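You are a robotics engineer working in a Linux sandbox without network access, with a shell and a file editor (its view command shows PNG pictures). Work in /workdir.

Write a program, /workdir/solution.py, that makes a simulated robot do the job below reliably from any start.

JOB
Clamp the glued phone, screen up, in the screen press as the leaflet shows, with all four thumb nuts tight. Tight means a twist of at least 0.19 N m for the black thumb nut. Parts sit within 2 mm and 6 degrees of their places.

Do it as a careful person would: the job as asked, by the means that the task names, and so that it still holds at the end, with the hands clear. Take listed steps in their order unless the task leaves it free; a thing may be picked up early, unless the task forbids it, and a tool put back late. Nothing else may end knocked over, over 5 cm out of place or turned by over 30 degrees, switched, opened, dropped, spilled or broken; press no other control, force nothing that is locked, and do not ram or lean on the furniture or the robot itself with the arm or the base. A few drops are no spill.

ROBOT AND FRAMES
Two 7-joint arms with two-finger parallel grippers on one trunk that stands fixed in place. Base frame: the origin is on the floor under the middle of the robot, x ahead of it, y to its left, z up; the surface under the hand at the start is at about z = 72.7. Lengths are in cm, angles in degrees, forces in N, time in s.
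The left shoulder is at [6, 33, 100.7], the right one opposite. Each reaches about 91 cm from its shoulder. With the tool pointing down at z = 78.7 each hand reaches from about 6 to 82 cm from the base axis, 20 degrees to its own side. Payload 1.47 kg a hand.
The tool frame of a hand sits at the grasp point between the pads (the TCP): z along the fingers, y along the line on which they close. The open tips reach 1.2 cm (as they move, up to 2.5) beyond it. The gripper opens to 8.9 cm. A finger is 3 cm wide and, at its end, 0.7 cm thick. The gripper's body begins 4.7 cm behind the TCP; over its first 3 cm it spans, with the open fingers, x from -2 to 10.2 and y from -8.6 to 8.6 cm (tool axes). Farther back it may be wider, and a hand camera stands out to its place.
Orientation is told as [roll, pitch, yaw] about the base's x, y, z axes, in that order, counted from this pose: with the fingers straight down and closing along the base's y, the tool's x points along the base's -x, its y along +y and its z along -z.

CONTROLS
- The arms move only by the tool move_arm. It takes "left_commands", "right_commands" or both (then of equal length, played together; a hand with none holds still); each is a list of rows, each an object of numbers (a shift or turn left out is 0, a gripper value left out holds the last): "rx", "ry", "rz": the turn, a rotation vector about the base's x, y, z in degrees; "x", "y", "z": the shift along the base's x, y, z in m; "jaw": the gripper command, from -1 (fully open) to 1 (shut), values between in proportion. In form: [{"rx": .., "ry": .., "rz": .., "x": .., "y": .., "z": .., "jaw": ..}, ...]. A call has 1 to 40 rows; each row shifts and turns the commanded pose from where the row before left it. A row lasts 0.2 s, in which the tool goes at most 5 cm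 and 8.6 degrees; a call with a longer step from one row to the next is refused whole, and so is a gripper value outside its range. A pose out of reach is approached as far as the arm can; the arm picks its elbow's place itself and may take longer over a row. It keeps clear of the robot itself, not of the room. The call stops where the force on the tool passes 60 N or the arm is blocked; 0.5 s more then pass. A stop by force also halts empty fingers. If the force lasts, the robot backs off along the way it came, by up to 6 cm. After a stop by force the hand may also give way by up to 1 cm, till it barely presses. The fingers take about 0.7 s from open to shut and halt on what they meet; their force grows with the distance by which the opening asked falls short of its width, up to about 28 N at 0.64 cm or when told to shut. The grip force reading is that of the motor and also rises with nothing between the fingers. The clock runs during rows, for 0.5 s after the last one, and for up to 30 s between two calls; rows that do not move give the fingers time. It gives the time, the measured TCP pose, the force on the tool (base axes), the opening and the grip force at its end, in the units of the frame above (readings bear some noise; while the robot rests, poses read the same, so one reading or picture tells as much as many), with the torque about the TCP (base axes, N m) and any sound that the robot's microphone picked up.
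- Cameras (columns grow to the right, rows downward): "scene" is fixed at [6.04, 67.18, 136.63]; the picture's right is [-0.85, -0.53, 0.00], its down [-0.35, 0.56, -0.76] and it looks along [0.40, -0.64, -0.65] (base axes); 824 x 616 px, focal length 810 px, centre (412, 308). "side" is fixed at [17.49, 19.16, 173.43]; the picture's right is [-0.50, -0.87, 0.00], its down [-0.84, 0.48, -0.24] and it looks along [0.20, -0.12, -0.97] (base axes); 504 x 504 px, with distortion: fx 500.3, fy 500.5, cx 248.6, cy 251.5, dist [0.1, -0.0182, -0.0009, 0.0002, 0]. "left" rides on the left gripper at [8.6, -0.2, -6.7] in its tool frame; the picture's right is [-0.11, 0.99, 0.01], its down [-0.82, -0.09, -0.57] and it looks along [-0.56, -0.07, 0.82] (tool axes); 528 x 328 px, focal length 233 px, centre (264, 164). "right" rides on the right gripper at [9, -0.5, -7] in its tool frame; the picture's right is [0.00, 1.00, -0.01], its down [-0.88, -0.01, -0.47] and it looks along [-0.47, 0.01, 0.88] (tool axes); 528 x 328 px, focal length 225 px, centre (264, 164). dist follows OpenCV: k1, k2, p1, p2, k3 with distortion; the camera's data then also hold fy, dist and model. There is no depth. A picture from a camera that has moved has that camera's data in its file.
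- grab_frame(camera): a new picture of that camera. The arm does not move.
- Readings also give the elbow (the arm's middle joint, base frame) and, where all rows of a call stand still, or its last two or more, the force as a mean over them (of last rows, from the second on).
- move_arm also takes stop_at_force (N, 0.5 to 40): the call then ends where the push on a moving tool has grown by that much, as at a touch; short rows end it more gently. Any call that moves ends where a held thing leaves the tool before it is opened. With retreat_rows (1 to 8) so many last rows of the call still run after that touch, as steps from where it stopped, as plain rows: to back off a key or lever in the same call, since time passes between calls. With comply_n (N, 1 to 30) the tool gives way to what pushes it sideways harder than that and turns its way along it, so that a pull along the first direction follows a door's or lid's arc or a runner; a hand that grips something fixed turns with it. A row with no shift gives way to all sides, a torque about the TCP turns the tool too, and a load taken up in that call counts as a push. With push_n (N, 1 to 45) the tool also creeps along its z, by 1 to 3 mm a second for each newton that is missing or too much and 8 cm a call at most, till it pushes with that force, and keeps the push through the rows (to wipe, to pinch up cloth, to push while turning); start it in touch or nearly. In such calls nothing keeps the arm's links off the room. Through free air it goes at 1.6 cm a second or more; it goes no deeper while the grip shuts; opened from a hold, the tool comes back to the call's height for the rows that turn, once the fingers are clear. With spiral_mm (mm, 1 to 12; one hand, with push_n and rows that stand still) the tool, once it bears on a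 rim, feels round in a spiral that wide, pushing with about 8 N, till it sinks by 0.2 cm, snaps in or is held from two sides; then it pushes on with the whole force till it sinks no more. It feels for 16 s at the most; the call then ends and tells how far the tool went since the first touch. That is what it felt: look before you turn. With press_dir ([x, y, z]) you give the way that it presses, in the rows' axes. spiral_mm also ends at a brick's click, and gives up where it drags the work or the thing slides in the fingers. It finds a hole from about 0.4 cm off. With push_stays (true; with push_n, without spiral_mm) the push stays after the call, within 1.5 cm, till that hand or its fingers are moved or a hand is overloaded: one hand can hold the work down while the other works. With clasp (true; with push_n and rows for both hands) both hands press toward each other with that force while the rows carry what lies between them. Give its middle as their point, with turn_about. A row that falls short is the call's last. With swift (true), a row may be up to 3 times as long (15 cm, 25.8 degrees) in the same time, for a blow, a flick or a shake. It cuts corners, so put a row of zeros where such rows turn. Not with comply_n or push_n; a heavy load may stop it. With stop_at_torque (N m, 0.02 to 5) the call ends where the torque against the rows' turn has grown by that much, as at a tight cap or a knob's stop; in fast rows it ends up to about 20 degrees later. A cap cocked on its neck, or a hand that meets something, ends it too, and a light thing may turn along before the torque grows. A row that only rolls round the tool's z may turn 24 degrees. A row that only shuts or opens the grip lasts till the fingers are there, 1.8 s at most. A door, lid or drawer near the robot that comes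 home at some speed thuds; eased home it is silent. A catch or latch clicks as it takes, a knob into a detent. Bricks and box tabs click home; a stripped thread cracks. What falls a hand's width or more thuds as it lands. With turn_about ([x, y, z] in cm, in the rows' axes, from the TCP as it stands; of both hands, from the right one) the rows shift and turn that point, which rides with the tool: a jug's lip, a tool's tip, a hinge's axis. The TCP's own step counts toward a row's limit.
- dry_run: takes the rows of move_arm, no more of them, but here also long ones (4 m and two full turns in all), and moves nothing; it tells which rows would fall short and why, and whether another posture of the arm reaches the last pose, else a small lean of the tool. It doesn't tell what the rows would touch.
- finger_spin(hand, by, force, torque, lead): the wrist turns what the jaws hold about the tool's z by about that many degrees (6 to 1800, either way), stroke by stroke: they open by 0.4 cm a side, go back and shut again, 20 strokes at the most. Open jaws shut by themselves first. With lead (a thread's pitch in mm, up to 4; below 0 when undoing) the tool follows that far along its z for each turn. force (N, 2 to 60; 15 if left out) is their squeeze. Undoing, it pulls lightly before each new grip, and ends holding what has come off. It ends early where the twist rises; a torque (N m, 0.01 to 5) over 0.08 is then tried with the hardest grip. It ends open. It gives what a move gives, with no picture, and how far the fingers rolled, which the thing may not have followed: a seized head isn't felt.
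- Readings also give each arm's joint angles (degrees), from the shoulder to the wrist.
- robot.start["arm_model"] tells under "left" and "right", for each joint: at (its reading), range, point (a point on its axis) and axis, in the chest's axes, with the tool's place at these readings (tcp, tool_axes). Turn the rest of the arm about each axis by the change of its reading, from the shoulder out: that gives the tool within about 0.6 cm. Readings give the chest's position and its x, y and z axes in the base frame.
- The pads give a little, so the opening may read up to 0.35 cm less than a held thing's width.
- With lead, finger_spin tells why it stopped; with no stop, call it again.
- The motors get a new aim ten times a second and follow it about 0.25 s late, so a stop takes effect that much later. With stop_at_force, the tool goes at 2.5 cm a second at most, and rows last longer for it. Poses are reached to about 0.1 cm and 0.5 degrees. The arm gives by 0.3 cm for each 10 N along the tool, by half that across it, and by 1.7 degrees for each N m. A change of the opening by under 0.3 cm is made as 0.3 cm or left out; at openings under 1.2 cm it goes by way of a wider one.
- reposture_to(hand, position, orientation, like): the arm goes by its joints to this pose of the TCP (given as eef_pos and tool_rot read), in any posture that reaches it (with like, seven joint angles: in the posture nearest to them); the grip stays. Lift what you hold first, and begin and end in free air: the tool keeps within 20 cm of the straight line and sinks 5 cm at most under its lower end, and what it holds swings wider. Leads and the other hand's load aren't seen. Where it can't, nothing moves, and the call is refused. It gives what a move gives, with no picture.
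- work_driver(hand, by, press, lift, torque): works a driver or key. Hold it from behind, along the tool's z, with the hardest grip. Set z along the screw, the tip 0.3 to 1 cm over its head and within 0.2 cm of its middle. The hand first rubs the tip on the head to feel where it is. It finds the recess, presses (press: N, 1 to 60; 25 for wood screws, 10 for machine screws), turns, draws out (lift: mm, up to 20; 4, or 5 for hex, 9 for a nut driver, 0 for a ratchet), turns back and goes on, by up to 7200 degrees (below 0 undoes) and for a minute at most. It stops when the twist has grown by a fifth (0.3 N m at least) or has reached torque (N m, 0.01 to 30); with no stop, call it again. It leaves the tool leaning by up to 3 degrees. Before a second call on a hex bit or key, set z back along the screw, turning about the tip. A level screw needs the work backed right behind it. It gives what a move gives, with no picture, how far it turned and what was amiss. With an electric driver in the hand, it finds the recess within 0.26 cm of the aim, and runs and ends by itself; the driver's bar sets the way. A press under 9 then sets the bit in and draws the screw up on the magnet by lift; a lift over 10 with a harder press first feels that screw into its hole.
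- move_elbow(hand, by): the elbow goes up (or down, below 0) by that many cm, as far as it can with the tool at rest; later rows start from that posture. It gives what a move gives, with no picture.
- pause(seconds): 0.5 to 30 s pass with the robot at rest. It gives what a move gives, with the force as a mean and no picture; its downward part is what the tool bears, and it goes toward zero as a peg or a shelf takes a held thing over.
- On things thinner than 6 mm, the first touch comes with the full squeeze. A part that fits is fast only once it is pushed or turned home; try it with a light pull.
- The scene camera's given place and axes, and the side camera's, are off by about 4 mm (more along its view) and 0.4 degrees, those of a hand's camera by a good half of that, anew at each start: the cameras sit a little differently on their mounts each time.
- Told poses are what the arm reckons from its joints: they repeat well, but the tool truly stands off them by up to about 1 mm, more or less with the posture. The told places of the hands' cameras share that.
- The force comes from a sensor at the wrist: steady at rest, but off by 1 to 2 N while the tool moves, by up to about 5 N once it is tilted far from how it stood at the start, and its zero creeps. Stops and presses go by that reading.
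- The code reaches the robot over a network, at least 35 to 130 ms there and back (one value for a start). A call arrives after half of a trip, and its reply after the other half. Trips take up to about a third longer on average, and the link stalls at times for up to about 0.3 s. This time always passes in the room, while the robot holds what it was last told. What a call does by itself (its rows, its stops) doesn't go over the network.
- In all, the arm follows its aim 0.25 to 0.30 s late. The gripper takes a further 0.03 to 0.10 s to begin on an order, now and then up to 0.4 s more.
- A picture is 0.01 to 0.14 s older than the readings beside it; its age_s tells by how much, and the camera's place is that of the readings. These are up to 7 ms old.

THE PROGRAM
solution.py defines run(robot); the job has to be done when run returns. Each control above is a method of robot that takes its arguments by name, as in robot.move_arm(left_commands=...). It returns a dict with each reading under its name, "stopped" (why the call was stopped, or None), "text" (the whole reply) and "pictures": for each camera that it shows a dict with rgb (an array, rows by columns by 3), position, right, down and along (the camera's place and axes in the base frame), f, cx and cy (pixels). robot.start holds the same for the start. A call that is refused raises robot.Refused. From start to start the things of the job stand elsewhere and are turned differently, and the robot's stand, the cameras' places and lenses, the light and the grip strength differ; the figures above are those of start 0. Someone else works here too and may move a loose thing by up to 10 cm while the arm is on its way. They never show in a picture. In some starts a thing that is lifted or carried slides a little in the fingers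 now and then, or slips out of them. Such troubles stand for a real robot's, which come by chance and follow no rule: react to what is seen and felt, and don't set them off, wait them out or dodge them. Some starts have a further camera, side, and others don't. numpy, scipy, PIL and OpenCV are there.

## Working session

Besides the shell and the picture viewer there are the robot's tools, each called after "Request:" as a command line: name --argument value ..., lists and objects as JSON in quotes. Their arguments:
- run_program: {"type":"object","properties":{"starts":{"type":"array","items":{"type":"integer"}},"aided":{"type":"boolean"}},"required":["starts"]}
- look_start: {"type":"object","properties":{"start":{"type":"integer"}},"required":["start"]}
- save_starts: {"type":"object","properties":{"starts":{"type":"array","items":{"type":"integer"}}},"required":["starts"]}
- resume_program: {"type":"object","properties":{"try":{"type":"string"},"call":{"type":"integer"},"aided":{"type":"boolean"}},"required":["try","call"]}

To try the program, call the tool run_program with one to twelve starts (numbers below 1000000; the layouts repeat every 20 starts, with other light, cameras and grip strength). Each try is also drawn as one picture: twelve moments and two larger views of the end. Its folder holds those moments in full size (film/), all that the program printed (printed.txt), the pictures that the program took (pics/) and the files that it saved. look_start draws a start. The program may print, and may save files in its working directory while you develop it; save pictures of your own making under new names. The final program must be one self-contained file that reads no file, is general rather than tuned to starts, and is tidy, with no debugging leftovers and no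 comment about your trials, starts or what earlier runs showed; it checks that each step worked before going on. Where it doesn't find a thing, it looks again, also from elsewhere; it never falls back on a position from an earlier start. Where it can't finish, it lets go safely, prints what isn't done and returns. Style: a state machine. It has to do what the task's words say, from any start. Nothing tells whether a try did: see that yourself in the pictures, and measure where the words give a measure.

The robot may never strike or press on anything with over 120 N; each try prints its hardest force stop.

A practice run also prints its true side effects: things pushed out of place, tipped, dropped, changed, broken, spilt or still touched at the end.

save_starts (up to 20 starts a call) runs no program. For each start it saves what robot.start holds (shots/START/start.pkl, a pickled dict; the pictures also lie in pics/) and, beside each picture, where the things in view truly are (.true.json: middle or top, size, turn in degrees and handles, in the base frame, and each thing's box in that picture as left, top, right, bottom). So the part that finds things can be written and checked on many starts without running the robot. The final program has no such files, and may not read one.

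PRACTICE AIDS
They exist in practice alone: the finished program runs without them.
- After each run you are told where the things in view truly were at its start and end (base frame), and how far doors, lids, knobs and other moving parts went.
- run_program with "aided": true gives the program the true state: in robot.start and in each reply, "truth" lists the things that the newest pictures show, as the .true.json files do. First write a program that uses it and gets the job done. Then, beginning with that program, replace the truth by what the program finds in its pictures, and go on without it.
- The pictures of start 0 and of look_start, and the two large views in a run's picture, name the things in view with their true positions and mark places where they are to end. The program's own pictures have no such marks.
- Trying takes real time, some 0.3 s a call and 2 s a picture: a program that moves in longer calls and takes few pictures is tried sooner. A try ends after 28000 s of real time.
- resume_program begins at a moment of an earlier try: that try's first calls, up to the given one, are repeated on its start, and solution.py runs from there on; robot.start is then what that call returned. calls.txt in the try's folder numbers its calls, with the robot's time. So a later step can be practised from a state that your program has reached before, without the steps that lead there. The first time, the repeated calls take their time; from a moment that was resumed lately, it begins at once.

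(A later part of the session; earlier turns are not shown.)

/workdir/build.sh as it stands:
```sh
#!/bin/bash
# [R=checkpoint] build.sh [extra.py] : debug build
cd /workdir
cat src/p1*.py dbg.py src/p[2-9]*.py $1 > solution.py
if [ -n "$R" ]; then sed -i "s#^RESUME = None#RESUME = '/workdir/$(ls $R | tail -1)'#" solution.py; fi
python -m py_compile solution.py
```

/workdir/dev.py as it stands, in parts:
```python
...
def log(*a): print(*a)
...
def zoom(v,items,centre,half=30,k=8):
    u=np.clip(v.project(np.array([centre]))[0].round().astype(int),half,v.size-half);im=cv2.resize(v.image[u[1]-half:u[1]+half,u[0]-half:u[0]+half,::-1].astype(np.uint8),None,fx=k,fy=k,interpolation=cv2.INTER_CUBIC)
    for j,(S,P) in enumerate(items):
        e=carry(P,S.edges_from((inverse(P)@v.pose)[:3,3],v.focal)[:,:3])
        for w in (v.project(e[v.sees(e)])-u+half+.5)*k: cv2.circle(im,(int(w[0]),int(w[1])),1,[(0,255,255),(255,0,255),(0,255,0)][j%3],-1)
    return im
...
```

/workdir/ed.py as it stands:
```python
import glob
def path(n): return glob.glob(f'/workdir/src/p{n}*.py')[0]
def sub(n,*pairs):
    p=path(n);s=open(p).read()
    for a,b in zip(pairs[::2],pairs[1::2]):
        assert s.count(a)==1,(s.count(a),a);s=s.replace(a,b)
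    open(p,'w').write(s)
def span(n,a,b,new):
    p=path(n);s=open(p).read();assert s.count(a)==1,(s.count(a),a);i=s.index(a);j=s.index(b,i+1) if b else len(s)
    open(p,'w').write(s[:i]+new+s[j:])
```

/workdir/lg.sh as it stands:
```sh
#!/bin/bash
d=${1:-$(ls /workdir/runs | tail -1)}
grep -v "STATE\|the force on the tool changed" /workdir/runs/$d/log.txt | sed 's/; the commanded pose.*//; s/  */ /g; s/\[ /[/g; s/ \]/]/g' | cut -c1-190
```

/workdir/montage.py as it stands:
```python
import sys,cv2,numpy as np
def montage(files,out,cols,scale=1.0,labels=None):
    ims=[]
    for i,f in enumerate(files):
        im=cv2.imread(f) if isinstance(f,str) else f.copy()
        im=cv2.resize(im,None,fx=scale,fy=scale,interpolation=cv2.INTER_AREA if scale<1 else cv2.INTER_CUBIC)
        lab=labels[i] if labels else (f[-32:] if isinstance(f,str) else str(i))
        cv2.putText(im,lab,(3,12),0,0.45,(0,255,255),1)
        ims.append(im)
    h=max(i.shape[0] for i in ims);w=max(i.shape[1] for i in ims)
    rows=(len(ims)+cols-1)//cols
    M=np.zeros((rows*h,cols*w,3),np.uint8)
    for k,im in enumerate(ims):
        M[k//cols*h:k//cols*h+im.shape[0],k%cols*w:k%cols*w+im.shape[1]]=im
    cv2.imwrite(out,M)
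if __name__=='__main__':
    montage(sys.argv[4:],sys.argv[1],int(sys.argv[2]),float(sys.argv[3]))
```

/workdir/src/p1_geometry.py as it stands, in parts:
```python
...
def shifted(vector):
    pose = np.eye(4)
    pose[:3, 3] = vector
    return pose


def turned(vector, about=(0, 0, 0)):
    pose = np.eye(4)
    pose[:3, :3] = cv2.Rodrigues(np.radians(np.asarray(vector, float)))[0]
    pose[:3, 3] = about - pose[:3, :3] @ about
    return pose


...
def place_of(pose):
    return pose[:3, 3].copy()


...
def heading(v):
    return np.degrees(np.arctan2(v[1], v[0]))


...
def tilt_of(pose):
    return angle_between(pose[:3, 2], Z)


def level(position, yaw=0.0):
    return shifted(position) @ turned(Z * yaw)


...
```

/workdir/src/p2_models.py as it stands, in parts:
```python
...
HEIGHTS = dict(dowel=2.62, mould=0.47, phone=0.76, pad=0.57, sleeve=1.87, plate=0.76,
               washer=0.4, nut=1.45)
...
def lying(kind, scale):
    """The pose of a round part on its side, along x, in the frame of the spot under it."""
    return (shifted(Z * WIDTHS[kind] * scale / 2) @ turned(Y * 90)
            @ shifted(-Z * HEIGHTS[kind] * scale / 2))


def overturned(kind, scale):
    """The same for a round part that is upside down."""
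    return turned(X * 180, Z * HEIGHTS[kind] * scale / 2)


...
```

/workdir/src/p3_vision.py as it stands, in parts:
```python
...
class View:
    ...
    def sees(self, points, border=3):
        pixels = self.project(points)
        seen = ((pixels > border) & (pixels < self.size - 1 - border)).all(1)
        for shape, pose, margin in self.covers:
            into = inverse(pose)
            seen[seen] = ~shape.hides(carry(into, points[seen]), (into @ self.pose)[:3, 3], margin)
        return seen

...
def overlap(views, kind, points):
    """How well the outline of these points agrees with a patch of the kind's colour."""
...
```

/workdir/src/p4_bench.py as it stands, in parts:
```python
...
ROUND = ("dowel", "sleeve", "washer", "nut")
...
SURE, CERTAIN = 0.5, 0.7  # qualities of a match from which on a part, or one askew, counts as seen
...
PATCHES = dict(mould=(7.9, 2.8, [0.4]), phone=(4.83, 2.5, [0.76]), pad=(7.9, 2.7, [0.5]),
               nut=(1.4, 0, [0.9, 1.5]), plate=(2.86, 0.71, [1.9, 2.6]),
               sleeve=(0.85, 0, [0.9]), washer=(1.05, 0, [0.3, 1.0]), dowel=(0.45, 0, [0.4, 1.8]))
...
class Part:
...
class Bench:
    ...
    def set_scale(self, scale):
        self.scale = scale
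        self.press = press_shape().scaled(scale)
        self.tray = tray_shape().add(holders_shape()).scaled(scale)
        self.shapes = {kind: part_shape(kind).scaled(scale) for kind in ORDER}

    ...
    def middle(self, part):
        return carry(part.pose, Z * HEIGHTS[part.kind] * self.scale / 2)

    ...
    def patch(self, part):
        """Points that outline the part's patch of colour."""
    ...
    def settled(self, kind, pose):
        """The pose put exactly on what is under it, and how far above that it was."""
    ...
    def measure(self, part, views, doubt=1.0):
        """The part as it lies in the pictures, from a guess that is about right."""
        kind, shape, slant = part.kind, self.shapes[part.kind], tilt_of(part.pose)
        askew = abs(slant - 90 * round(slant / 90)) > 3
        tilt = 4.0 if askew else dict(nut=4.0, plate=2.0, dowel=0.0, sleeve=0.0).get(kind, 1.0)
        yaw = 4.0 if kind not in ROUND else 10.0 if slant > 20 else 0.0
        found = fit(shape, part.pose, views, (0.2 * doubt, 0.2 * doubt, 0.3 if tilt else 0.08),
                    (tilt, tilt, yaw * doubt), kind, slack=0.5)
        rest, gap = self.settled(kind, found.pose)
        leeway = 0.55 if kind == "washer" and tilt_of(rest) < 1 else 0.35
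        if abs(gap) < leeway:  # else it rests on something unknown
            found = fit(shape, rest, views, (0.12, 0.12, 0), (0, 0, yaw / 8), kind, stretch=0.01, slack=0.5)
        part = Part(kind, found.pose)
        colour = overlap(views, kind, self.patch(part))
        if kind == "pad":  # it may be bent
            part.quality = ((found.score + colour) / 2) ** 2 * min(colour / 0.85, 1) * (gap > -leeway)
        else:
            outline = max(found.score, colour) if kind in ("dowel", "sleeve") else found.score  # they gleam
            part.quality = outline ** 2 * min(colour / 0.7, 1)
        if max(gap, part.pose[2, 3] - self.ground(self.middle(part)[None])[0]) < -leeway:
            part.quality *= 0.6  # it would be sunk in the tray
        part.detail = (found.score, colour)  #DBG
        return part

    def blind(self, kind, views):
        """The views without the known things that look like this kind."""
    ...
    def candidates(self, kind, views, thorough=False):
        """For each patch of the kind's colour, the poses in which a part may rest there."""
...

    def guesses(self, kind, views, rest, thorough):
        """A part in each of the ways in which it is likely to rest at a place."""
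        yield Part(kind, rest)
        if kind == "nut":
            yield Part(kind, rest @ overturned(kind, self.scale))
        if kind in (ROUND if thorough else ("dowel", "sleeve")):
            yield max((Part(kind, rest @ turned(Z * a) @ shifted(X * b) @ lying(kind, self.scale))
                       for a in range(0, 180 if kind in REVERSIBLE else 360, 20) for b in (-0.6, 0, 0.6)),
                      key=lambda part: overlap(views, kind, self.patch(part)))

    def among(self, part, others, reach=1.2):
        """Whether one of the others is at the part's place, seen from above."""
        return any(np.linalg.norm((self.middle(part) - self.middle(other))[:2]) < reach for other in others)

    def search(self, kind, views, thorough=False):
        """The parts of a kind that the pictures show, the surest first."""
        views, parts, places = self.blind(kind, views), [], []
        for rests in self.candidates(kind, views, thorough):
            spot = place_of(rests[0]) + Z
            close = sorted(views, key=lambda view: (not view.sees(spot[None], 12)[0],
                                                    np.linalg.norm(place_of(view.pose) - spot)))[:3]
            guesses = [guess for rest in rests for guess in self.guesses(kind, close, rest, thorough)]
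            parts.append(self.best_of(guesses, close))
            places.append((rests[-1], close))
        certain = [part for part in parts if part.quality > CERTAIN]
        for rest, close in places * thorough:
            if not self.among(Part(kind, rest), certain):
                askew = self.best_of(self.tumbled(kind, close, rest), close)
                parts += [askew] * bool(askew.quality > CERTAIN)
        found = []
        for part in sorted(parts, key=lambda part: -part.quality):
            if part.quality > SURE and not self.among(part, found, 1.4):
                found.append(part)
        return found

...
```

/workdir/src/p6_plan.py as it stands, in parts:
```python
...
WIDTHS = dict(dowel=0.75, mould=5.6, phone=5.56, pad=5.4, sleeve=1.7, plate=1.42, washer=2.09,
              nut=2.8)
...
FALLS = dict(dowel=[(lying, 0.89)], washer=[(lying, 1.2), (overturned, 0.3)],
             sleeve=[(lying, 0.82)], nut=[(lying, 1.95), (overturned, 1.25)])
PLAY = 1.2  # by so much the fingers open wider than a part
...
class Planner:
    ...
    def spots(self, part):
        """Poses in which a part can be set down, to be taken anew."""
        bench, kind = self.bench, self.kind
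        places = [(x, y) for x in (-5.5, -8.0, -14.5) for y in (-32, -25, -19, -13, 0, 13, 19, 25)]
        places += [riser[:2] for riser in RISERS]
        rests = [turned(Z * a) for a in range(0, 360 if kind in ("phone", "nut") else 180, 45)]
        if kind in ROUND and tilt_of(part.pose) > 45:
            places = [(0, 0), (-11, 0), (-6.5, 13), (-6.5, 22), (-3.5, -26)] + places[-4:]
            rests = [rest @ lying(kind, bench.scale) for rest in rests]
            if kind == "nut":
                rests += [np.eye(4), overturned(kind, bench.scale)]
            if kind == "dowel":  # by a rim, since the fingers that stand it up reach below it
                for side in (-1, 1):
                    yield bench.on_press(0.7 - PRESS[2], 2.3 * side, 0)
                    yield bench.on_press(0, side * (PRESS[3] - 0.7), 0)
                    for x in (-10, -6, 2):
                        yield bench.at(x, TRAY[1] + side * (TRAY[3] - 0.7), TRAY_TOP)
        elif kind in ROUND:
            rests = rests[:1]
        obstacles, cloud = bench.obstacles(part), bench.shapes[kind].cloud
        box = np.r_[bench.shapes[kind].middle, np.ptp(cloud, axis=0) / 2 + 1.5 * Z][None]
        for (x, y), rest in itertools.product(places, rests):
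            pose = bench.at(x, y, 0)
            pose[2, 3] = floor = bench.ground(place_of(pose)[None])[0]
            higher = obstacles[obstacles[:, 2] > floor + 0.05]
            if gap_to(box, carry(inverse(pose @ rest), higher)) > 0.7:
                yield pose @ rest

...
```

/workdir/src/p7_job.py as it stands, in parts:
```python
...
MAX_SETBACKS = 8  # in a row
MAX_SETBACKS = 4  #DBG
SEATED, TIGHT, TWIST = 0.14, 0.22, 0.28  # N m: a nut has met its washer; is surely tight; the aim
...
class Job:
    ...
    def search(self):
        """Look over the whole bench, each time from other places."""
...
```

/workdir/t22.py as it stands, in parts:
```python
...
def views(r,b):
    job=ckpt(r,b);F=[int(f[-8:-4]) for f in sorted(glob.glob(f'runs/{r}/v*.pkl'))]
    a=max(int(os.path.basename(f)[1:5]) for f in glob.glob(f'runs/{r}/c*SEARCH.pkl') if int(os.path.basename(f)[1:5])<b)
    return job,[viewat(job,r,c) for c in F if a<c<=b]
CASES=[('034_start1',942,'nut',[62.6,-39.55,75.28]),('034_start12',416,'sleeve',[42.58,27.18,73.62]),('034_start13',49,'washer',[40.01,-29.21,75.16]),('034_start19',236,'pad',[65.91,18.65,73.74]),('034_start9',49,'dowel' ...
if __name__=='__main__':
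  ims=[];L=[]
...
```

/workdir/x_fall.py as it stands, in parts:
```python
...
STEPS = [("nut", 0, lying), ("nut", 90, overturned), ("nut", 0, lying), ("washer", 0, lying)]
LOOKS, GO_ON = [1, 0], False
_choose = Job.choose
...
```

```bash
cd /workdir && cat tmp/t48.txt; for s in 121 124 133; do echo == $s; ./lg.sh 042_start$s | grep -v "press\|tuck\|mount\|gauge\|leaflet\|bench\|again\|stock [mpsd]" | cut -c1-175; done
```

```text
nut overturned [0, 31, 4, 7] [('132', -1.4, -2.4, 173, 15), ('132', -14.3, -6.5, 31, 26), ('132', -0.2, 5.3, -96, 26), ('132', 0.8, 4.4, -94, 26), ('132', 4.1, -1.5, -150, 26), ('132', 7.9, -17.3, 13, 15), ('134', -0.9, 6.2, -5, 0)]
nut lying [12, 29, 0, 1] [('121', 10.2, 5.7, 140, 0)]
washer lying [21, 20, 0, 1] [('121', 10.2, 5.7, 140, 0)]
nut upright [41, 0, 0, 1] [('134', -0.9, 6.2, 0, 0)]
washer upright [35, 0, 0, 7] [('121', -4.6, 6.2, 0, 0), ('121', 2.7, -6.1, 0, 0), ('130', 7.9, 3.0, 0, 0), ('132', 5.5, 6.3, 0, 0), ('132', -6.1, -6.1, 0, 0), ('134', -0.9, 6.2, 0, 0), ('136', 7.5, 2.7, 0, 0)]
sleeve lying [19, 21, 0, 2] [('121', 10.2, 5.7, 140, 0), ('132', 6.3, -7.7, 53, 0)]
dowel lying [0, 18, 20, 4] [('121', 10.2, 5.7, 140, 0), ('130', -8.7, -7.9, -140, 0), ('133', -5.6, -7.3, -4, 0), ('136', -10.1, 3.2, 51, 0)]
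== 121
[29] touch left [-0.06 0.05 -0.03] -200.0 10.0
[41] touch right [-0.05 0.01 0.14] -160.0 0.0
[67] stock nut [68.22 -34.59 75.14] t0 q0.89 [62.48 -39.68 75.14] t0 q0.82 [52.11 -13.68 75.14] t0 q0.80 [56.42 -41.15 74.37] t0 q0.72
[67] stock washer [60.16 -21.83 75.39] t0 q0.91 [60.75 -15.65 75.39] t0 q0.89 [59.74 -27.94 75.39] t0 q0.88 [59.25 -34.07 75.39] t0 q0.78
[70] UPSET nut 0 lying right 1.975 [52.11 -13.68 75.14] to [55.63 6.91 75.83] [-1. 0.03 0.] -28.0
[73] seen [0.01 -0.06 0.] 0.0 [0.98 0.64] [0. -0. 0.] 0.894
[75] seen [-0.01 0.01 0.] 0.0 [0.98 0.65] [0. 0. 0.] 0.887
[77] down [-0. -0.02 -0.04] False
[78] grip 0.028 20.7 [0.8 -0.3 0.]
[81] held [-0.04 0.02 0.] [-0.11 0.32 0.05] 0.903 [-0.25 0.01 0.2] [-0.04 -0.08 0.01] 0.885
[84] held [-0.02 0.02 0.] [-0.09 0.26 0.04] 0.913 [-0.16 0.01 0.14] [-0.05 0.03 0.04] 0.888
[86] put down [0.04 0.03 0.22]
[91] UPSET nut 90 overturned left 3.988 [55.63 6.91 75.83] to [49.34 -5.83 74.37] [0. 0. -1.] -28.0
[94] seen [-0.08 0.35 0.01] 91.116 [0.86 0.82] [0. -0. 0.] 0.727
[96] seen [0.01 0.01 -0.] 90.816 [0.83 0.82] [0.01 0.01 -0.01] 0.706
[99] down [0.04 -0.03 -0.07] True
[101] grip -0.132 17.2 [1.7 -0.4 3.1]
[104] held [-0.01 0.02 0.02] [0. -0.03 -0.] 0.453 [-0.41 0.03 0.17] [-0. -4.72 -0.03] 0.835
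[104] SLID 3.498
[107] held [0.02 -0.01 -0.] [-0.01 -0.09 -0.01] 0.767 [0.12 -0. -0.07] [-0.02 -1.22 -0.11] 0.745
[109] put down [0.05 -0.03 0.04]
[114] UPSET nut 0 lying right 1.382 [56.42 -41.15 74.37] to [49.99 -0.02 75.06] [-0.73 0.68 0.] -28.0
[117] seen [-0.11 -0.1 0.] 0.0 [0.95 0.59] [-0. -0. 0.] 0.75
[119] seen [-0.02 -0. 0.] 0.0 [0.94 0.62] [-0.01 0.01 0.] 0.785
[121] down [0.05 0.06 -0.02] False
[122] grip 0.098 22.2 [-0.2 -0.3 0.6]
[125] held [0.01 0.04 0.03] [0.03 0.37 -0.03] 0.887 [-0.14 0.03 0.18] [0.07 0.38 -0.15] 0.864
[128] held [-0. 0.06 0.02] [-0.06 0.06 0.01] 0.883 [-0.11 0.05 0.13] [-0.07 -0.29 -0.04] 0.893
[130] put down [0.01 0.01 0.23]
[133] UPSET washer 0 lying right 3.14 [60.16 -21.83 75.39] to [50.14 4.97 74.69] [-0.88 0.48 0.] -28.0
[137] seen [-0.05 0.09 0.] 0.0 [0.91 0.65] [0. 0. 0.] 0.755
[139] seen [-0.01 -0.04 0.] 0.0 [0.91 0.54] [-0.01 -0.02 0.] 0.571
[142] down [0.05 -0.09 -0.19] True
[144] grip -0.146 16.5 [0.2 0.3 -0.6]
[147] held [-0.04 0.02 -0.04] [-0.04 0.07 -0.] 0.676 [-0.27 -0.01 0.27] [0.08 3.56 -0.03] 0.786
[150] held [-0.04 0.02 -0.03] [-0.11 0.55 0.04] 0.803 [0.27 -0.01 0.2] [0.05 1.19 -0.03] 0.576
[152] put down [-0.05 0. 0.15]
[174] stock nut [62.47 -39.7 75.14] t0 q0.84 [68.22 -34.59 75.14] t0 q0.84 [49.4 -6.03 74.37] t180 q0.77
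[174] stock washer [60.78 -15.62 75.39] t0 q0.98 [59.26 -34.09 75.39] t0 q0.86 [59.75 -27.96 75.39] t0 q0.85
[192] stock nut [68.21 -34.59 75.14] t0 q0.91 [62.46 -39.68 75.14] t0 q0.80 [49.39 -6.02 74.37] t180 q0.74
[192] stock washer [59.74 -27.94 75.39] t0 q0.90 [60.74 -15.64 75.39] t0 q0.89 [59.24 -34.08 75.39] t0 q0.83
== 124
[29] touch left [0.08 -0.01 -0.04] -200.0 0.0
[41] touch right [0.1 0.03 -0.07] -160.0 0.0
[65] stock nut [54.4 -33.5 73.7] t0 q1.00 [61.31 -34.29 73.7] t0 q1.00 [51.09 -3.98 73.7] t0 q0.93 [51.12 -22.01 73.05] t9 q0.83
[65] stock washer [60.83 -17.12 73.95] t0 q0.88 [62.42 -29.28 73.95] t0 q0.85 [61.63 -23.2 73.95] t0 q0.83 [60.07 -10.94 73.95] t0 q0.80
[68] UPSET nut 0 lying right 4.997 [61.31 -34.29 73.7] to [58.71 -26.9 74.39] [-0.63 -0.78 0.] -28.0
[71] seen [-0.01 -0.06 0.] 0.0 [0.97 0.69] [-0. 0. 0.] 0.929
[73] seen [-0. -0.03 0.] 0.0 [0.99 0.69] [-0. -0.02 0.] 0.987
[75] down [0.09 -0.08 -0.03] False
[76] grip 0.096 27.4 [-0.5 0.5 0.6]
[80] held [0.01 -0.03 0.01] [0.04 0.04 0.] 0.976 [0.03 -0.03 -0.01] [0.04 0.16 0.03] 0.977
[83] held [-0.01 -0. -0.01] [-0.07 -0.05 0.04] 0.981 [-0. -0. -0.02] [-0.07 -0.07 0.09] 0.98
[85] put down [0.01 -0.03 0.29]
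[88] UPSET nut 90 overturned right 3.766 [58.71 -26.9 74.39] to [53.19 -8.85 73.7] [0. 0. -1.] -28.0
[91] seen [0.33 -0.25 0.01] 90.839 [0.91 0.91] [-0. -0. -0.] 0.825
[93] seen [0.04 0.01 -0.] 90.733 [0.89 0.92] [0.01 -0.01 -0.] 0.776
[96] down [0.06 -0.01 -0.13] True
[98] grip -0.124 27.2 [-0.2 -0.5 0.]
[102] held [-0.04 0.02 -0.01] [-0.04 0.12 -0.07] 0.616 [-0.33 0.01 0.01] [0. -1.22 -0.01] 0.915
[102] SLID 4.563
[105] held [-0.03 -0.02 -0.02] [-0.01 -0.1 0.] 0.869 [-0.01 -0. -0.] [-0. -1.63 -0.] 0.899
[107] put down [0.01 0. 0.31]
[112] UPSET nut 0 lying left 2.523 [51.09 -3.98 73.7] to [48.37 -14.8 73.62] [-0.84 -0.55 0.] -28.0
[115] seen [-0.05 0.12 0.] 0.0 [0.95 0.74] [-0. -0. 0.] 0.909
[117] seen [-0.05 -0.03 0.] 0.0 [0.98 0.74] [-0.03 -0.02 0.] 0.965
[119] down [0.01 0.04 -0.07] False
[120] grip -0.004 27.2 [0.2 0.1 -0.1]
[125] held [-0.02 0.01 0.02] [-0.05 0.36 0.03] 0.894 [-0.21 0.01 0.22] [-0.13 0.23 0.12] 0.872
[128] held [-0.03 0.02 0.01] [-0.18 0.06 0.08] 0.903 [-0.14 0.02 0.12] [-0.22 -0.27 0.18] 0.897
[130] put down [0.02 -0.02 0.27]
[133] UPSET washer 0 lying left 4.339 [60.07 -10.94 73.95] to [47. -3.1 73.26] [-0.84 -0.55 -0.] -28.0
[134] dry left hand would fall short: row 7, 8, 9, 10, 11, 12, 13, 14, 15, 16, 17, 18, 19, 20, 21, 22, 23, 24, 25, 26, 27, 28, 29, 30, 31, 32 (row 7: the arm is stretched; sho
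[139] seen [-0.05 0.1 0.] 0.0 [0.84 0.7] [-0. 0. 0.] 0.718
[141] seen [-0.04 -0.01 0.] 0.0 [0.85 0.49] [-0.03 0. 0.] 0.435
[144] down [-0.01 0.04 -0.13] True
[146] grip -0.13 27.7 [0. -0.9 2.7]
[151] held [0.03 -0.03 0.03] [-0. 0.05 0.03] 0.584 [0.25 0.02 0.09] [-0.08 3.42 0.06] 0.53
[154] held [-0.12 -0. -0.12] [-0.01 -0.08 0.01] 0.864 [0.21 0.02 0.17] [-0.13 3.37 0.09] 0.513
[156] put down [0.05 -0.07 0.27]
[177] stock nut [51.19 -22.07 73.07] t10 q0.98 [54.34 -33.48 73.7] t0 q0.96 [53.34 -8.86 73.7] t180 q0.92
[177] stock washer [61.65 -23.2 73.95] t0 q0.91 [60.85 -17.12 73.95] t0 q0.83 [62.39 -29.28 73.95] t0 q0.82
[195] stock nut [54.4 -33.49 73.7] t0 q1.00 [51.11 -22. 73.05] t9 q0.81 [53.32 -8.83 73.7] t180 q0.79
[195] stock washer [62.44 -29.28 73.95] t0 q0.85 [60.82 -17.11 73.95] t0 q0.85 [61.63 -23.18 73.95] t0 q0.78
== 133
[28] touch left [0.02 0.1 -0.41] -220.0 0.0
[40] touch right [-0.01 -0.06 -0.28] -160.0 0.0
[65] stock nut [51.36 -17.62 74.89] t0 q0.90 [31.72 -14.44 74.29] t13 q0.80 [29.86 -35.21 74.89] t0 q0.79 [32.5 -30.32 74.89] t0 q0.74
[65] stock washer [39.99 -29.19 75.15] t0 q0.93 [40.82 -23.07 75.15] t0 q0.91 [39.04 -35.26 75.15] t0 q0.86 [41.6 -17.07 75.15] t0 q0.84
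[68] UPSET nut 0 lying right 9.097 [51.36 -17.62 74.89] to [50.23 -23.42 76.36] [0.94 0.33 -0.] 62.0
[70] seen [-0.23 0.04 0.06] 4.218 [0.91 0.66] [0.01 -0. 0.01] 0.812
[72] seen [0.03 0.01 0.01] 5.281 [0.94 0.69] [0.01 0.02 -0.] 0.928
[75] down [-0.01 0.01 0.1] True
[77] grip 0.031 24.5 [-0.2 0.2 -2.]
[80] held [-0.03 0.03 0.01] [0.03 0.19 0.03] 0.881 [-0.08 0.02 0.14] [0.1 3.85 0.27] 0.935
[83] held [-0.03 0.05 -0.04] [-0. -0.09 -0.04] 0.803 [-0.2 0.06 0.39] [-0.05 7.72 -0.23] 0.895
[85] put down [0.05 0.03 0.04]
[88] UPSET nut 90 overturned right 4.034 [50.23 -23.42 76.36] to [31.85 0.86 74.13] [0. -0. -1.] -28.0
[91] seen [-0.11 0.27 0.01] 91.039 [0.84 0.88] [-0.01 -0. 0.01] 0.705
[93] seen [-0.01 0.02 -0.] 90.712 [0.83 0.85] [-0.02 0.01 -0.] 0.688
[96] down [0.04 -0.01 -0.14] True
[98] grip -0.109 17.1 [-0.3 -0.1 -0.2]
[101] held [-0.08 0. -0.04] [-0.06 0.07 -0.12] 0.793 [-0.2 0.01 0.03] [-0.09 1.27 -0.31] 0.811
[104] held [-0.07 -0.04 -0.05] [-0.01 -0.04 -0.02] 0.787 [-0.17 -0.01 0.24] [0. -7.9 -0.02] 0.776
[106] put down [-0.04 0.05 0.28]
[109] UPSET nut 0 lying right 3.259 [29.86 -35.21 74.89] to [32.58 6.11 74.81] [-1. 0.07 0.] -28.0
[113] seen [-0.02 0.05 0.] 0.0 [0.95 0.71] [0. 0. 0.] 0.902
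[115] seen [-0.01 -0. 0.] 0.0 [0.95 0.69] [-0. 0. 0.] 0.868
[117] down [-0.02 -0.1 -0.04] False
[118] grip 0.091 27.2 [0.3 0. 0.6]
[122] held [0.01 -0.01 0.05] [0.01 0.49 -0.] 0.877 [-0.26 0. 0.34] [-0.04 0.15 0.05] 0.834
[125] held [-0.02 -0.01 0.02] [-0.03 0.22 0.02] 0.915 [-0.17 -0.01 0.18] [-0.07 -0.04 0.1] 0.887
[127] put down [-0. 0. 0.16]
[130] UPSET washer 0 lying right 5.694 [39.04 -35.26 75.15] to [30.17 -10.95 74.45] [-0.5 0.87 -0.] -28.0
[134] seen [-0.25 -0.15 0.] 0.0 [0.9 0.73] [-0. -0.01 0.] 0.782
[136] seen [0. -0.01 0.] 0.0 [0.85 0.56] [-0.02 -0.04 0.] 0.458
[139] down [0.01 -0.06 -0.21] True
[141] grip -0.089 18.9 [-0.1 -0.3 -0.4]
[144] held [-0.1 -0.02 -0.09] [-0.08 0.08 0.06] 0.848 [0.26 -0.02 0.19] [0.03 3.3 0.03] 0.553
[147] held [-0.09 -0.01 -0.09] [-0.11 0.11 0.07] 0.859 [0.41 0.01 0.07] [-0.11 3.84 0.13] 0.457
[149] put down [-0.06 -0.01 0.14]
[171] stock nut [32.42 -30.36 74.89] t0 q0.80 [31.64 -14.45 74.25] t7 q0.77 [31.79 1.06 74.28] t174 q0.77
[171] stock washer [41.57 -17.13 75.15] t0 q0.98 [40.77 -23.12 75.15] t0 q0.94 [39.94 -29.25 75.15] t0 q0.89
[189] stock nut [31.75 1.09 74.13] t180 q0.84 [31.72 -14.45 74.29] t13 q0.79 [32.5 -30.32 74.89] t0 q0.76
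[189] stock washer [40.82 -23.07 75.15] t0 q0.87 [40.01 -29.2 75.15] t0 q0.87 [41.6 -17.07 75.15] t0 q0.84
```

```bash
cd /workdir && python - <<'E'
from ed import *
sub(4,'''        if kind in (ROUND if thorough else ("dowel", "sleeve")):
''','''        if kind in ROUND:
''','def guesses(self, kind, views, rest, thorough):','def guesses(self, kind, views, rest):','self.guesses(kind, close, rest, thorough)','self.guesses(kind, close, rest)')
E
cat > t51.py <<'E'
from t22 import *
import dev,multiprocessing as mp
def one(a):
    r,b=a;job,V=views(r,b);B=job.bench;B.set_scale(B.scale);out=[]
    L=B.loose
    for k in ('nut','washer'):
        B.loose=[p for p in L if list(PATCHES).index(p.kind)<list(PATCHES).index(k)]
        for th in (False,True):
            t=time.time();F=B.search(k,V,th);out.append(f"{k}{'*'*th}({time.time()-t:.0f}s) "+' '.join(f"t{tilt_of(p.pose):.0f}:{p.quality:.2f}" for p in F))
            if len(F)>=4:break
    print(r,b,' | '.join(out),flush=True)
if __name__=='__main__':
    J=[]
    for d in sorted(glob.glob('runs/042_*')):
        C=[int(l[1:].split(']')[0]) for l in open(d+'/log.txt') if '] again' in l];J+=[(d[5:],c) for c in sorted(set(C))[-2:]]
    cv2.setNumThreads(1);mp.Pool(2).map(one,J,1)
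E
timeout 570 python t51.py; ./lg.sh 042_start138 | grep "UPSET\|SETB\|down" | cut -c1-120
```

```text
042_start121 174 nut(8s) t0:0.84 t0:0.84 t180:0.77 | nut*(44s) t0:0.84 t0:0.84 t180:0.77 t91:0.74 | washer(3s) t0:0.98 t0:0.86 t0:0.85 | washer*(21s) t0:0.98 t0:0.86 t0:0.85 t90:0.60
042_start121 192 nut(7s) t0:0.91 t0:0.80 t180:0.74 | nut*(49s) t0:0.91 t90:0.82 t0:0.80 t180:0.74 | washer(4s) t0:0.90 t0:0.89 t0:0.83 | washer*(31s) t0:0.90 t0:0.89 t0:0.83
042_start124 177 nut(6s) t10:0.98 t0:0.96 t180:0.92 t91:0.58 | washer(3s) t0:0.91 t0:0.83 t0:0.82 | washer*(21s) t0:0.91 t0:0.83 t0:0.82
042_start124 195 nut(5s) t0:1.00 t9:0.81 t180:0.79 t89:0.68 | washer(3s) t0:0.85 t0:0.85 t0:0.78 | washer*(21s) t0:0.85 t0:0.85 t0:0.78
042_start132 167 nut(7s) t0:0.90 t91:0.85 t0:0.79 t174:0.73 | washer(4s) t0:0.92 t0:0.89 t0:0.85 t0:0.80
042_start132 148 nut(6s) t0:0.91 t180:0.87 t0:0.76 | nut*(49s) t0:0.91 t90:0.88 t180:0.87 t0:0.76 | washer(3s) t0:0.92 t0:0.91 t0:0.90 t0:0.85
042_start133 189 nut(6s) t180:0.84 t13:0.79 t0:0.76 t91:0.70 | washer(4s) t0:0.87 t0:0.87 t0:0.84 t90:0.51
042_start133 171 nut(6s) t0:0.80 t7:0.77 t174:0.77 t91:0.75 | washer(4s) t0:0.98 t0:0.94 t0:0.89 | washer*(37s) t0:0.98 t0:0.94 t0:0.89 t67:0.82 t68:0.74 t90:0.62
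042_start134 164 nut(7s) t0:0.95 t10:0.95 t91:0.90 t173:0.72 | washer(4s) t0:0.84 t0:0.84 t0:0.80 t0:0.76
042_start134 146 nut(7s) t0:0.97 t9:0.90 t174:0.81 | nut*(46s) t0:0.97 t9:0.90 t180:0.85 t91:0.79 | washer(3s) t0:0.92 t0:0.86 t0:0.83 t0:0.83
042_start138 205 nut(6s) t0:1.00 t91:0.92 t91:0.83 t87:0.54 | washer(3s) t0:0.86 t0:0.84 t0:0.81 | washer*(21s) t0:0.86 t0:0.84 t0:0.81
042_start138 187 nut(6s) t0:0.99 t91:0.87 t91:0.84 | nut*(49s) t0:0.99 t90:0.90 t45:0.85 t91:0.84 | washer(4s) t0:0.91 t0:0.85 t0:0.83 | washer*(22s) t0:0.91 t0:0.85 t0:0.83
[69] UPSET nut 0 lying right 3.096 [36.81 -40.51 75.22] to [28.84 4.79 75.14] [-0.98 0.21 0.] -28.0
[76] down [-0. 0.03 0.05] False
[85] put down [0.06 0.02 0.1]
[93] UPSET nut 90 overturned right 5.211 [28.84 4.79 75.14] to [34.07 3.04 75.22] [0. -0. -1.] -28.0
[100] down [-0.05 0.04 0.6] True
[100] SETBACK something is in the way of the fingers at the nut 
[127] UPSET nut 0 lying right 3.818 [56.06 -27.5 75.22] to [27.63 -8.53 75.14] [-0.52 0.86 0.] -28.0
[134] down [0.05 -0.06 0.02] False
[143] put down [-0.06 -0. 0.25]
[146] UPSET washer 0 lying right 5.193 [38.53 -17.26 75.48] to [34.04 2.65 75.55] [-0.9 0.43 0.] -28.0
[154] down [0.04 -0. -0.2] True
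[165] put down [-0.01 -0.02 0.06]
```

```bash
cd /workdir && cat > t52.py <<'E'
from t22 import *
ims=[];L=[]
for r,b,c,ax in [('042_start121',192,[50.14,4.97,74.69],[-.88,.48]),('042_start124',177,[46.8,-3.4,73.26],[-.84,-.55]),('042_start124',195,[46.8,-3.4,73.26],[-.84,-.55]),('042_start138',187,[33.7,2.7,75.55],[-.9,.43]),('042_start138',205,[33.7,2.7,75.55],[-.9,.43])]:
    k='washer';job,V=views(r,b);B=job.bench;c=np.array(c);B.loose=[p for p in B.loose if p.kind not in ('washer','dowel')]
    W=sorted([v for v in V if v.sees(c[None],12)[0]],key=lambda v:np.linalg.norm(place_of(v.pose)-c))
    g=Part(k,level(c-Z*WIDTHS[k]/2*B.scale,heading(ax))@lying(k,B.scale));m=B.measure(g,B.blind(k,W[:3]))
    D=[np.linalg.norm((place_of(x[0])-c)[:2]) for x in B.candidates(k,B.blind(k,V),True)]
    print(r,b,np.array(m.detail),m.quality,B.middle(m),'cand',[(i,round(d,1)) for i,d in enumerate(D) if d<1.5],len(D))
    for v in (W+W[:1]*4)[:3]: ims.append(zoom(v,[],c,half=20,k=4));L.append(r[9:])
job,V=views('042_start133',171);B=job.bench;B.loose=[p for p in B.loose if p.kind not in ('washer','dowel')]
for p in B.search('washer',V,True)[3:]:
    c=B.middle(p);print(c,p.detail,B.settled('washer',p.pose)[1]);W=sorted([v for v in V if v.sees(c[None],12)[0]],key=lambda v:np.linalg.norm(place_of(v.pose)-c))
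    for v in (W+W[:1]*4)[:3]: ims.append(zoom(v,[(B.shapes['washer'],p.pose)],c,half=20,k=4));L.append('f')
montage(ims,'tmp/m.png',6,1.0,L)
E
python t52.py
```

```text
042_start121 192 [0.85 0.35] 0.36118968001976887 [50.13  5.03 74.69] cand [(26, np.float64(0.2))] 40
042_start124 177 [0.96 0.35] 0.4711593862040557 [46.85 -3.42 73.26] cand [(10, np.float64(0.3))] 26
042_start124 195 [0.98 0.45] 0.6169590040918763 [46.81 -3.32 73.26] cand [(9, np.float64(0.3))] 25
042_start138 187 [0.96 0.36] 0.4811521169582419 [33.88  2.68 75.55] cand [(26, np.float64(0.2))] 32
042_start138 205 [0.92 0.42] 0.5157692328539002 [33.83  2.66 75.55] cand [] 29
[59.29 24.95 75.88] (np.float64(0.9894519226420166), np.float64(0.5887096726716962)) 0.6772303102550836
[51.99 26.27 75.2 ] (np.float64(0.9463862957044115), np.float64(0.5812274347248108)) 0.0
[ 30.21 -10.67  74.45] (np.float64(0.9416027808197553), np.float64(0.4857142845578231)) 0.00026279634188597356
```

View /workdir/tmp/m.png

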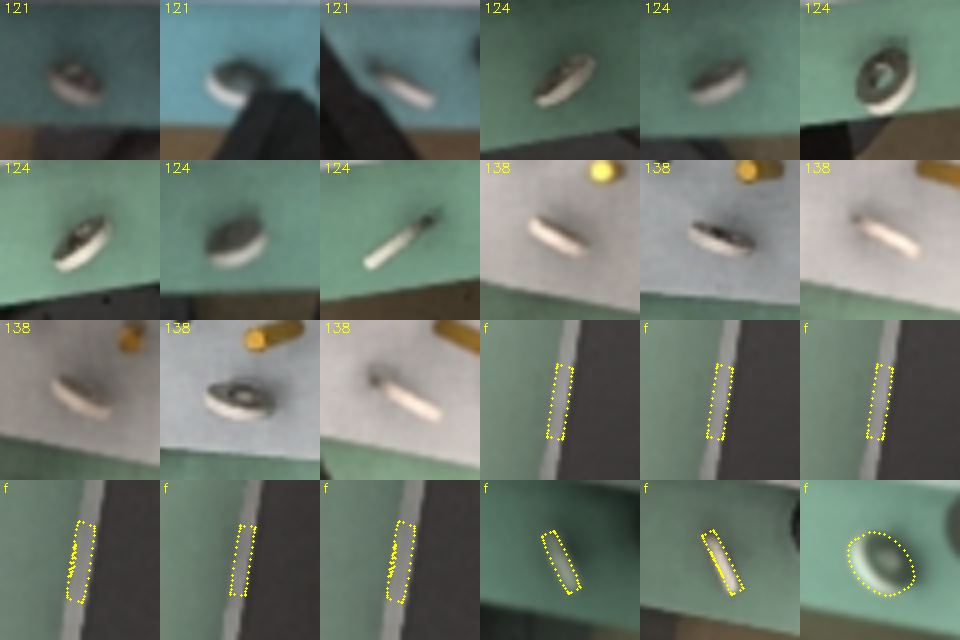

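```bash
cd /workdir && python - <<'E'
from ed import *
span(4,'    def guesses(','    def among(','''    def guesses(self, kind, views, rest, thorough):
        """A part in each of the ways in which it is likely to rest at a place."""
        upright = [Part(kind, rest)] + [Part(kind, rest @ overturned(kind, self.scale))] * (kind == "nut")
        if kind not in ROUND or (kind == "washer" and not thorough):
            return upright
        fallen = [Part(kind, rest @ turned(Z * a) @ shifted(X * b * HEIGHTS[kind]) @ lying(kind, self.scale))
                  for a in range(0, 180 if kind in REVERSIBLE else 360, 20) for b in (-0.27, 0, 0.27)]
        fallen.sort(key=lambda part: -overlap(views, kind, self.patch(part)))
        return upright + fallen[:9 if thorough else 1:3]

''')
sub(4,'self.guesses(kind, close, rest)','self.guesses(kind, close, rest, thorough)','''        else:
            outline = max(''','''        elif kind == "washer" and 45 < tilt_of(part.pose) < 135:  # only its rim is lit, a mere strip
            part.quality = CERTAIN * found.score ** 2 * min(colour / 0.35, 1)
        else:
            outline = max(''')
E
sed -i "s/for k in ('nut','washer'):/for k in sys.argv[1:]:/; s/    cv2.setNumThreads(1);mp/    J+=[('041_start120',c) for c in (524,544,564)];cv2.setNumThreads(1);mp/" t51.py; timeout 570 python t51.py washer
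```

```text
042_start121 174 washer(4s) t0:0.98 t0:0.86 t0:0.85 | washer*(23s) t0:0.98 t0:0.86 t0:0.85 t90:0.60
042_start121 192 washer(3s) t0:0.90 t0:0.89 t0:0.83 | washer*(35s) t0:0.90 t0:0.89 t0:0.83 t90:0.57
042_start124 177 washer(3s) t0:0.91 t0:0.83 t0:0.82 | washer*(21s) t0:0.91 t0:0.83 t0:0.82 t90:0.53
042_start132 148 washer(3s) t0:0.92 t0:0.91 t0:0.90 t0:0.85
042_start132 167 washer(3s) t0:0.92 t0:0.89 t0:0.85 t0:0.80
042_start124 195 washer(2s) t0:0.85 t0:0.85 t0:0.78 | washer*(24s) t0:0.85 t0:0.85 t0:0.78 t90:0.52
042_start133 171 washer(3s) t0:0.98 t0:0.94 t0:0.89 | washer*(35s) t0:0.98 t0:0.94 t0:0.89 t90:0.63
042_start134 146 washer(3s) t0:0.92 t0:0.86 t0:0.83 t0:0.83
042_start133 189 washer(3s) t0:0.87 t0:0.87 t0:0.84 | washer*(31s) t0:0.87 t0:0.87 t0:0.84 t90:0.62
042_start134 164 washer(3s) t0:0.84 t0:0.84 t0:0.80 t0:0.76
042_start138 205 washer(3s) t0:0.86 t0:0.84 t0:0.81 | washer*(21s) t0:0.86 t0:0.84 t0:0.81
042_start138 187 washer(4s) t0:0.91 t0:0.85 t0:0.83 | washer*(27s) t0:0.91 t0:0.85 t0:0.83 t90:0.55
041_start120 524 washer(3s) t0:0.82 t0:0.79 t0:0.76 | washer*(25s) t0:0.82 t0:0.79 t0:0.77 t90:0.56
041_start120 544 washer(4s)  | washer*(25s) t90:0.61
041_start120 564 washer(2s) t0:0.65 t0:0.64 | washer*(22s) t12:0.79 t10:0.76
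```

```bash
cd /workdir && python - <<'E'
from ed import *
sub(6,'(overturned, 1.25)','(overturned, 1.33)')
sub(7,'MAX_SETBACKS = 4  #DBG','MAX_SETBACKS = 5  #DBG')
E
cat > t50.py <<'E'
from t48 import *
for sd in (1320,1321,1322): print(one(('041_start132','nut','overturned',sd)))
E
python t50.py; sed -i 's/LOOKS, GO_ON = \[1, 0\], False/LOOKS, GO_ON = [0], True/' x_fall.py; ./build.sh x_fall.py; df -h /workdir | tail -1; du -sh runs
```

```text
(('041_start132', 'nut', 'overturned', 1320), -1.4, -2.4, 173, 15, 2)
(('041_start132', 'nut', 'overturned', 1321), -14.3, -6.5, 31, 26, 1)
(('041_start132', 'nut', 'overturned', 1322), -0.2, 5.3, -96, 26, 1)
/dev/vda        252G   11G   71G  14% /
9.4G	runs
```

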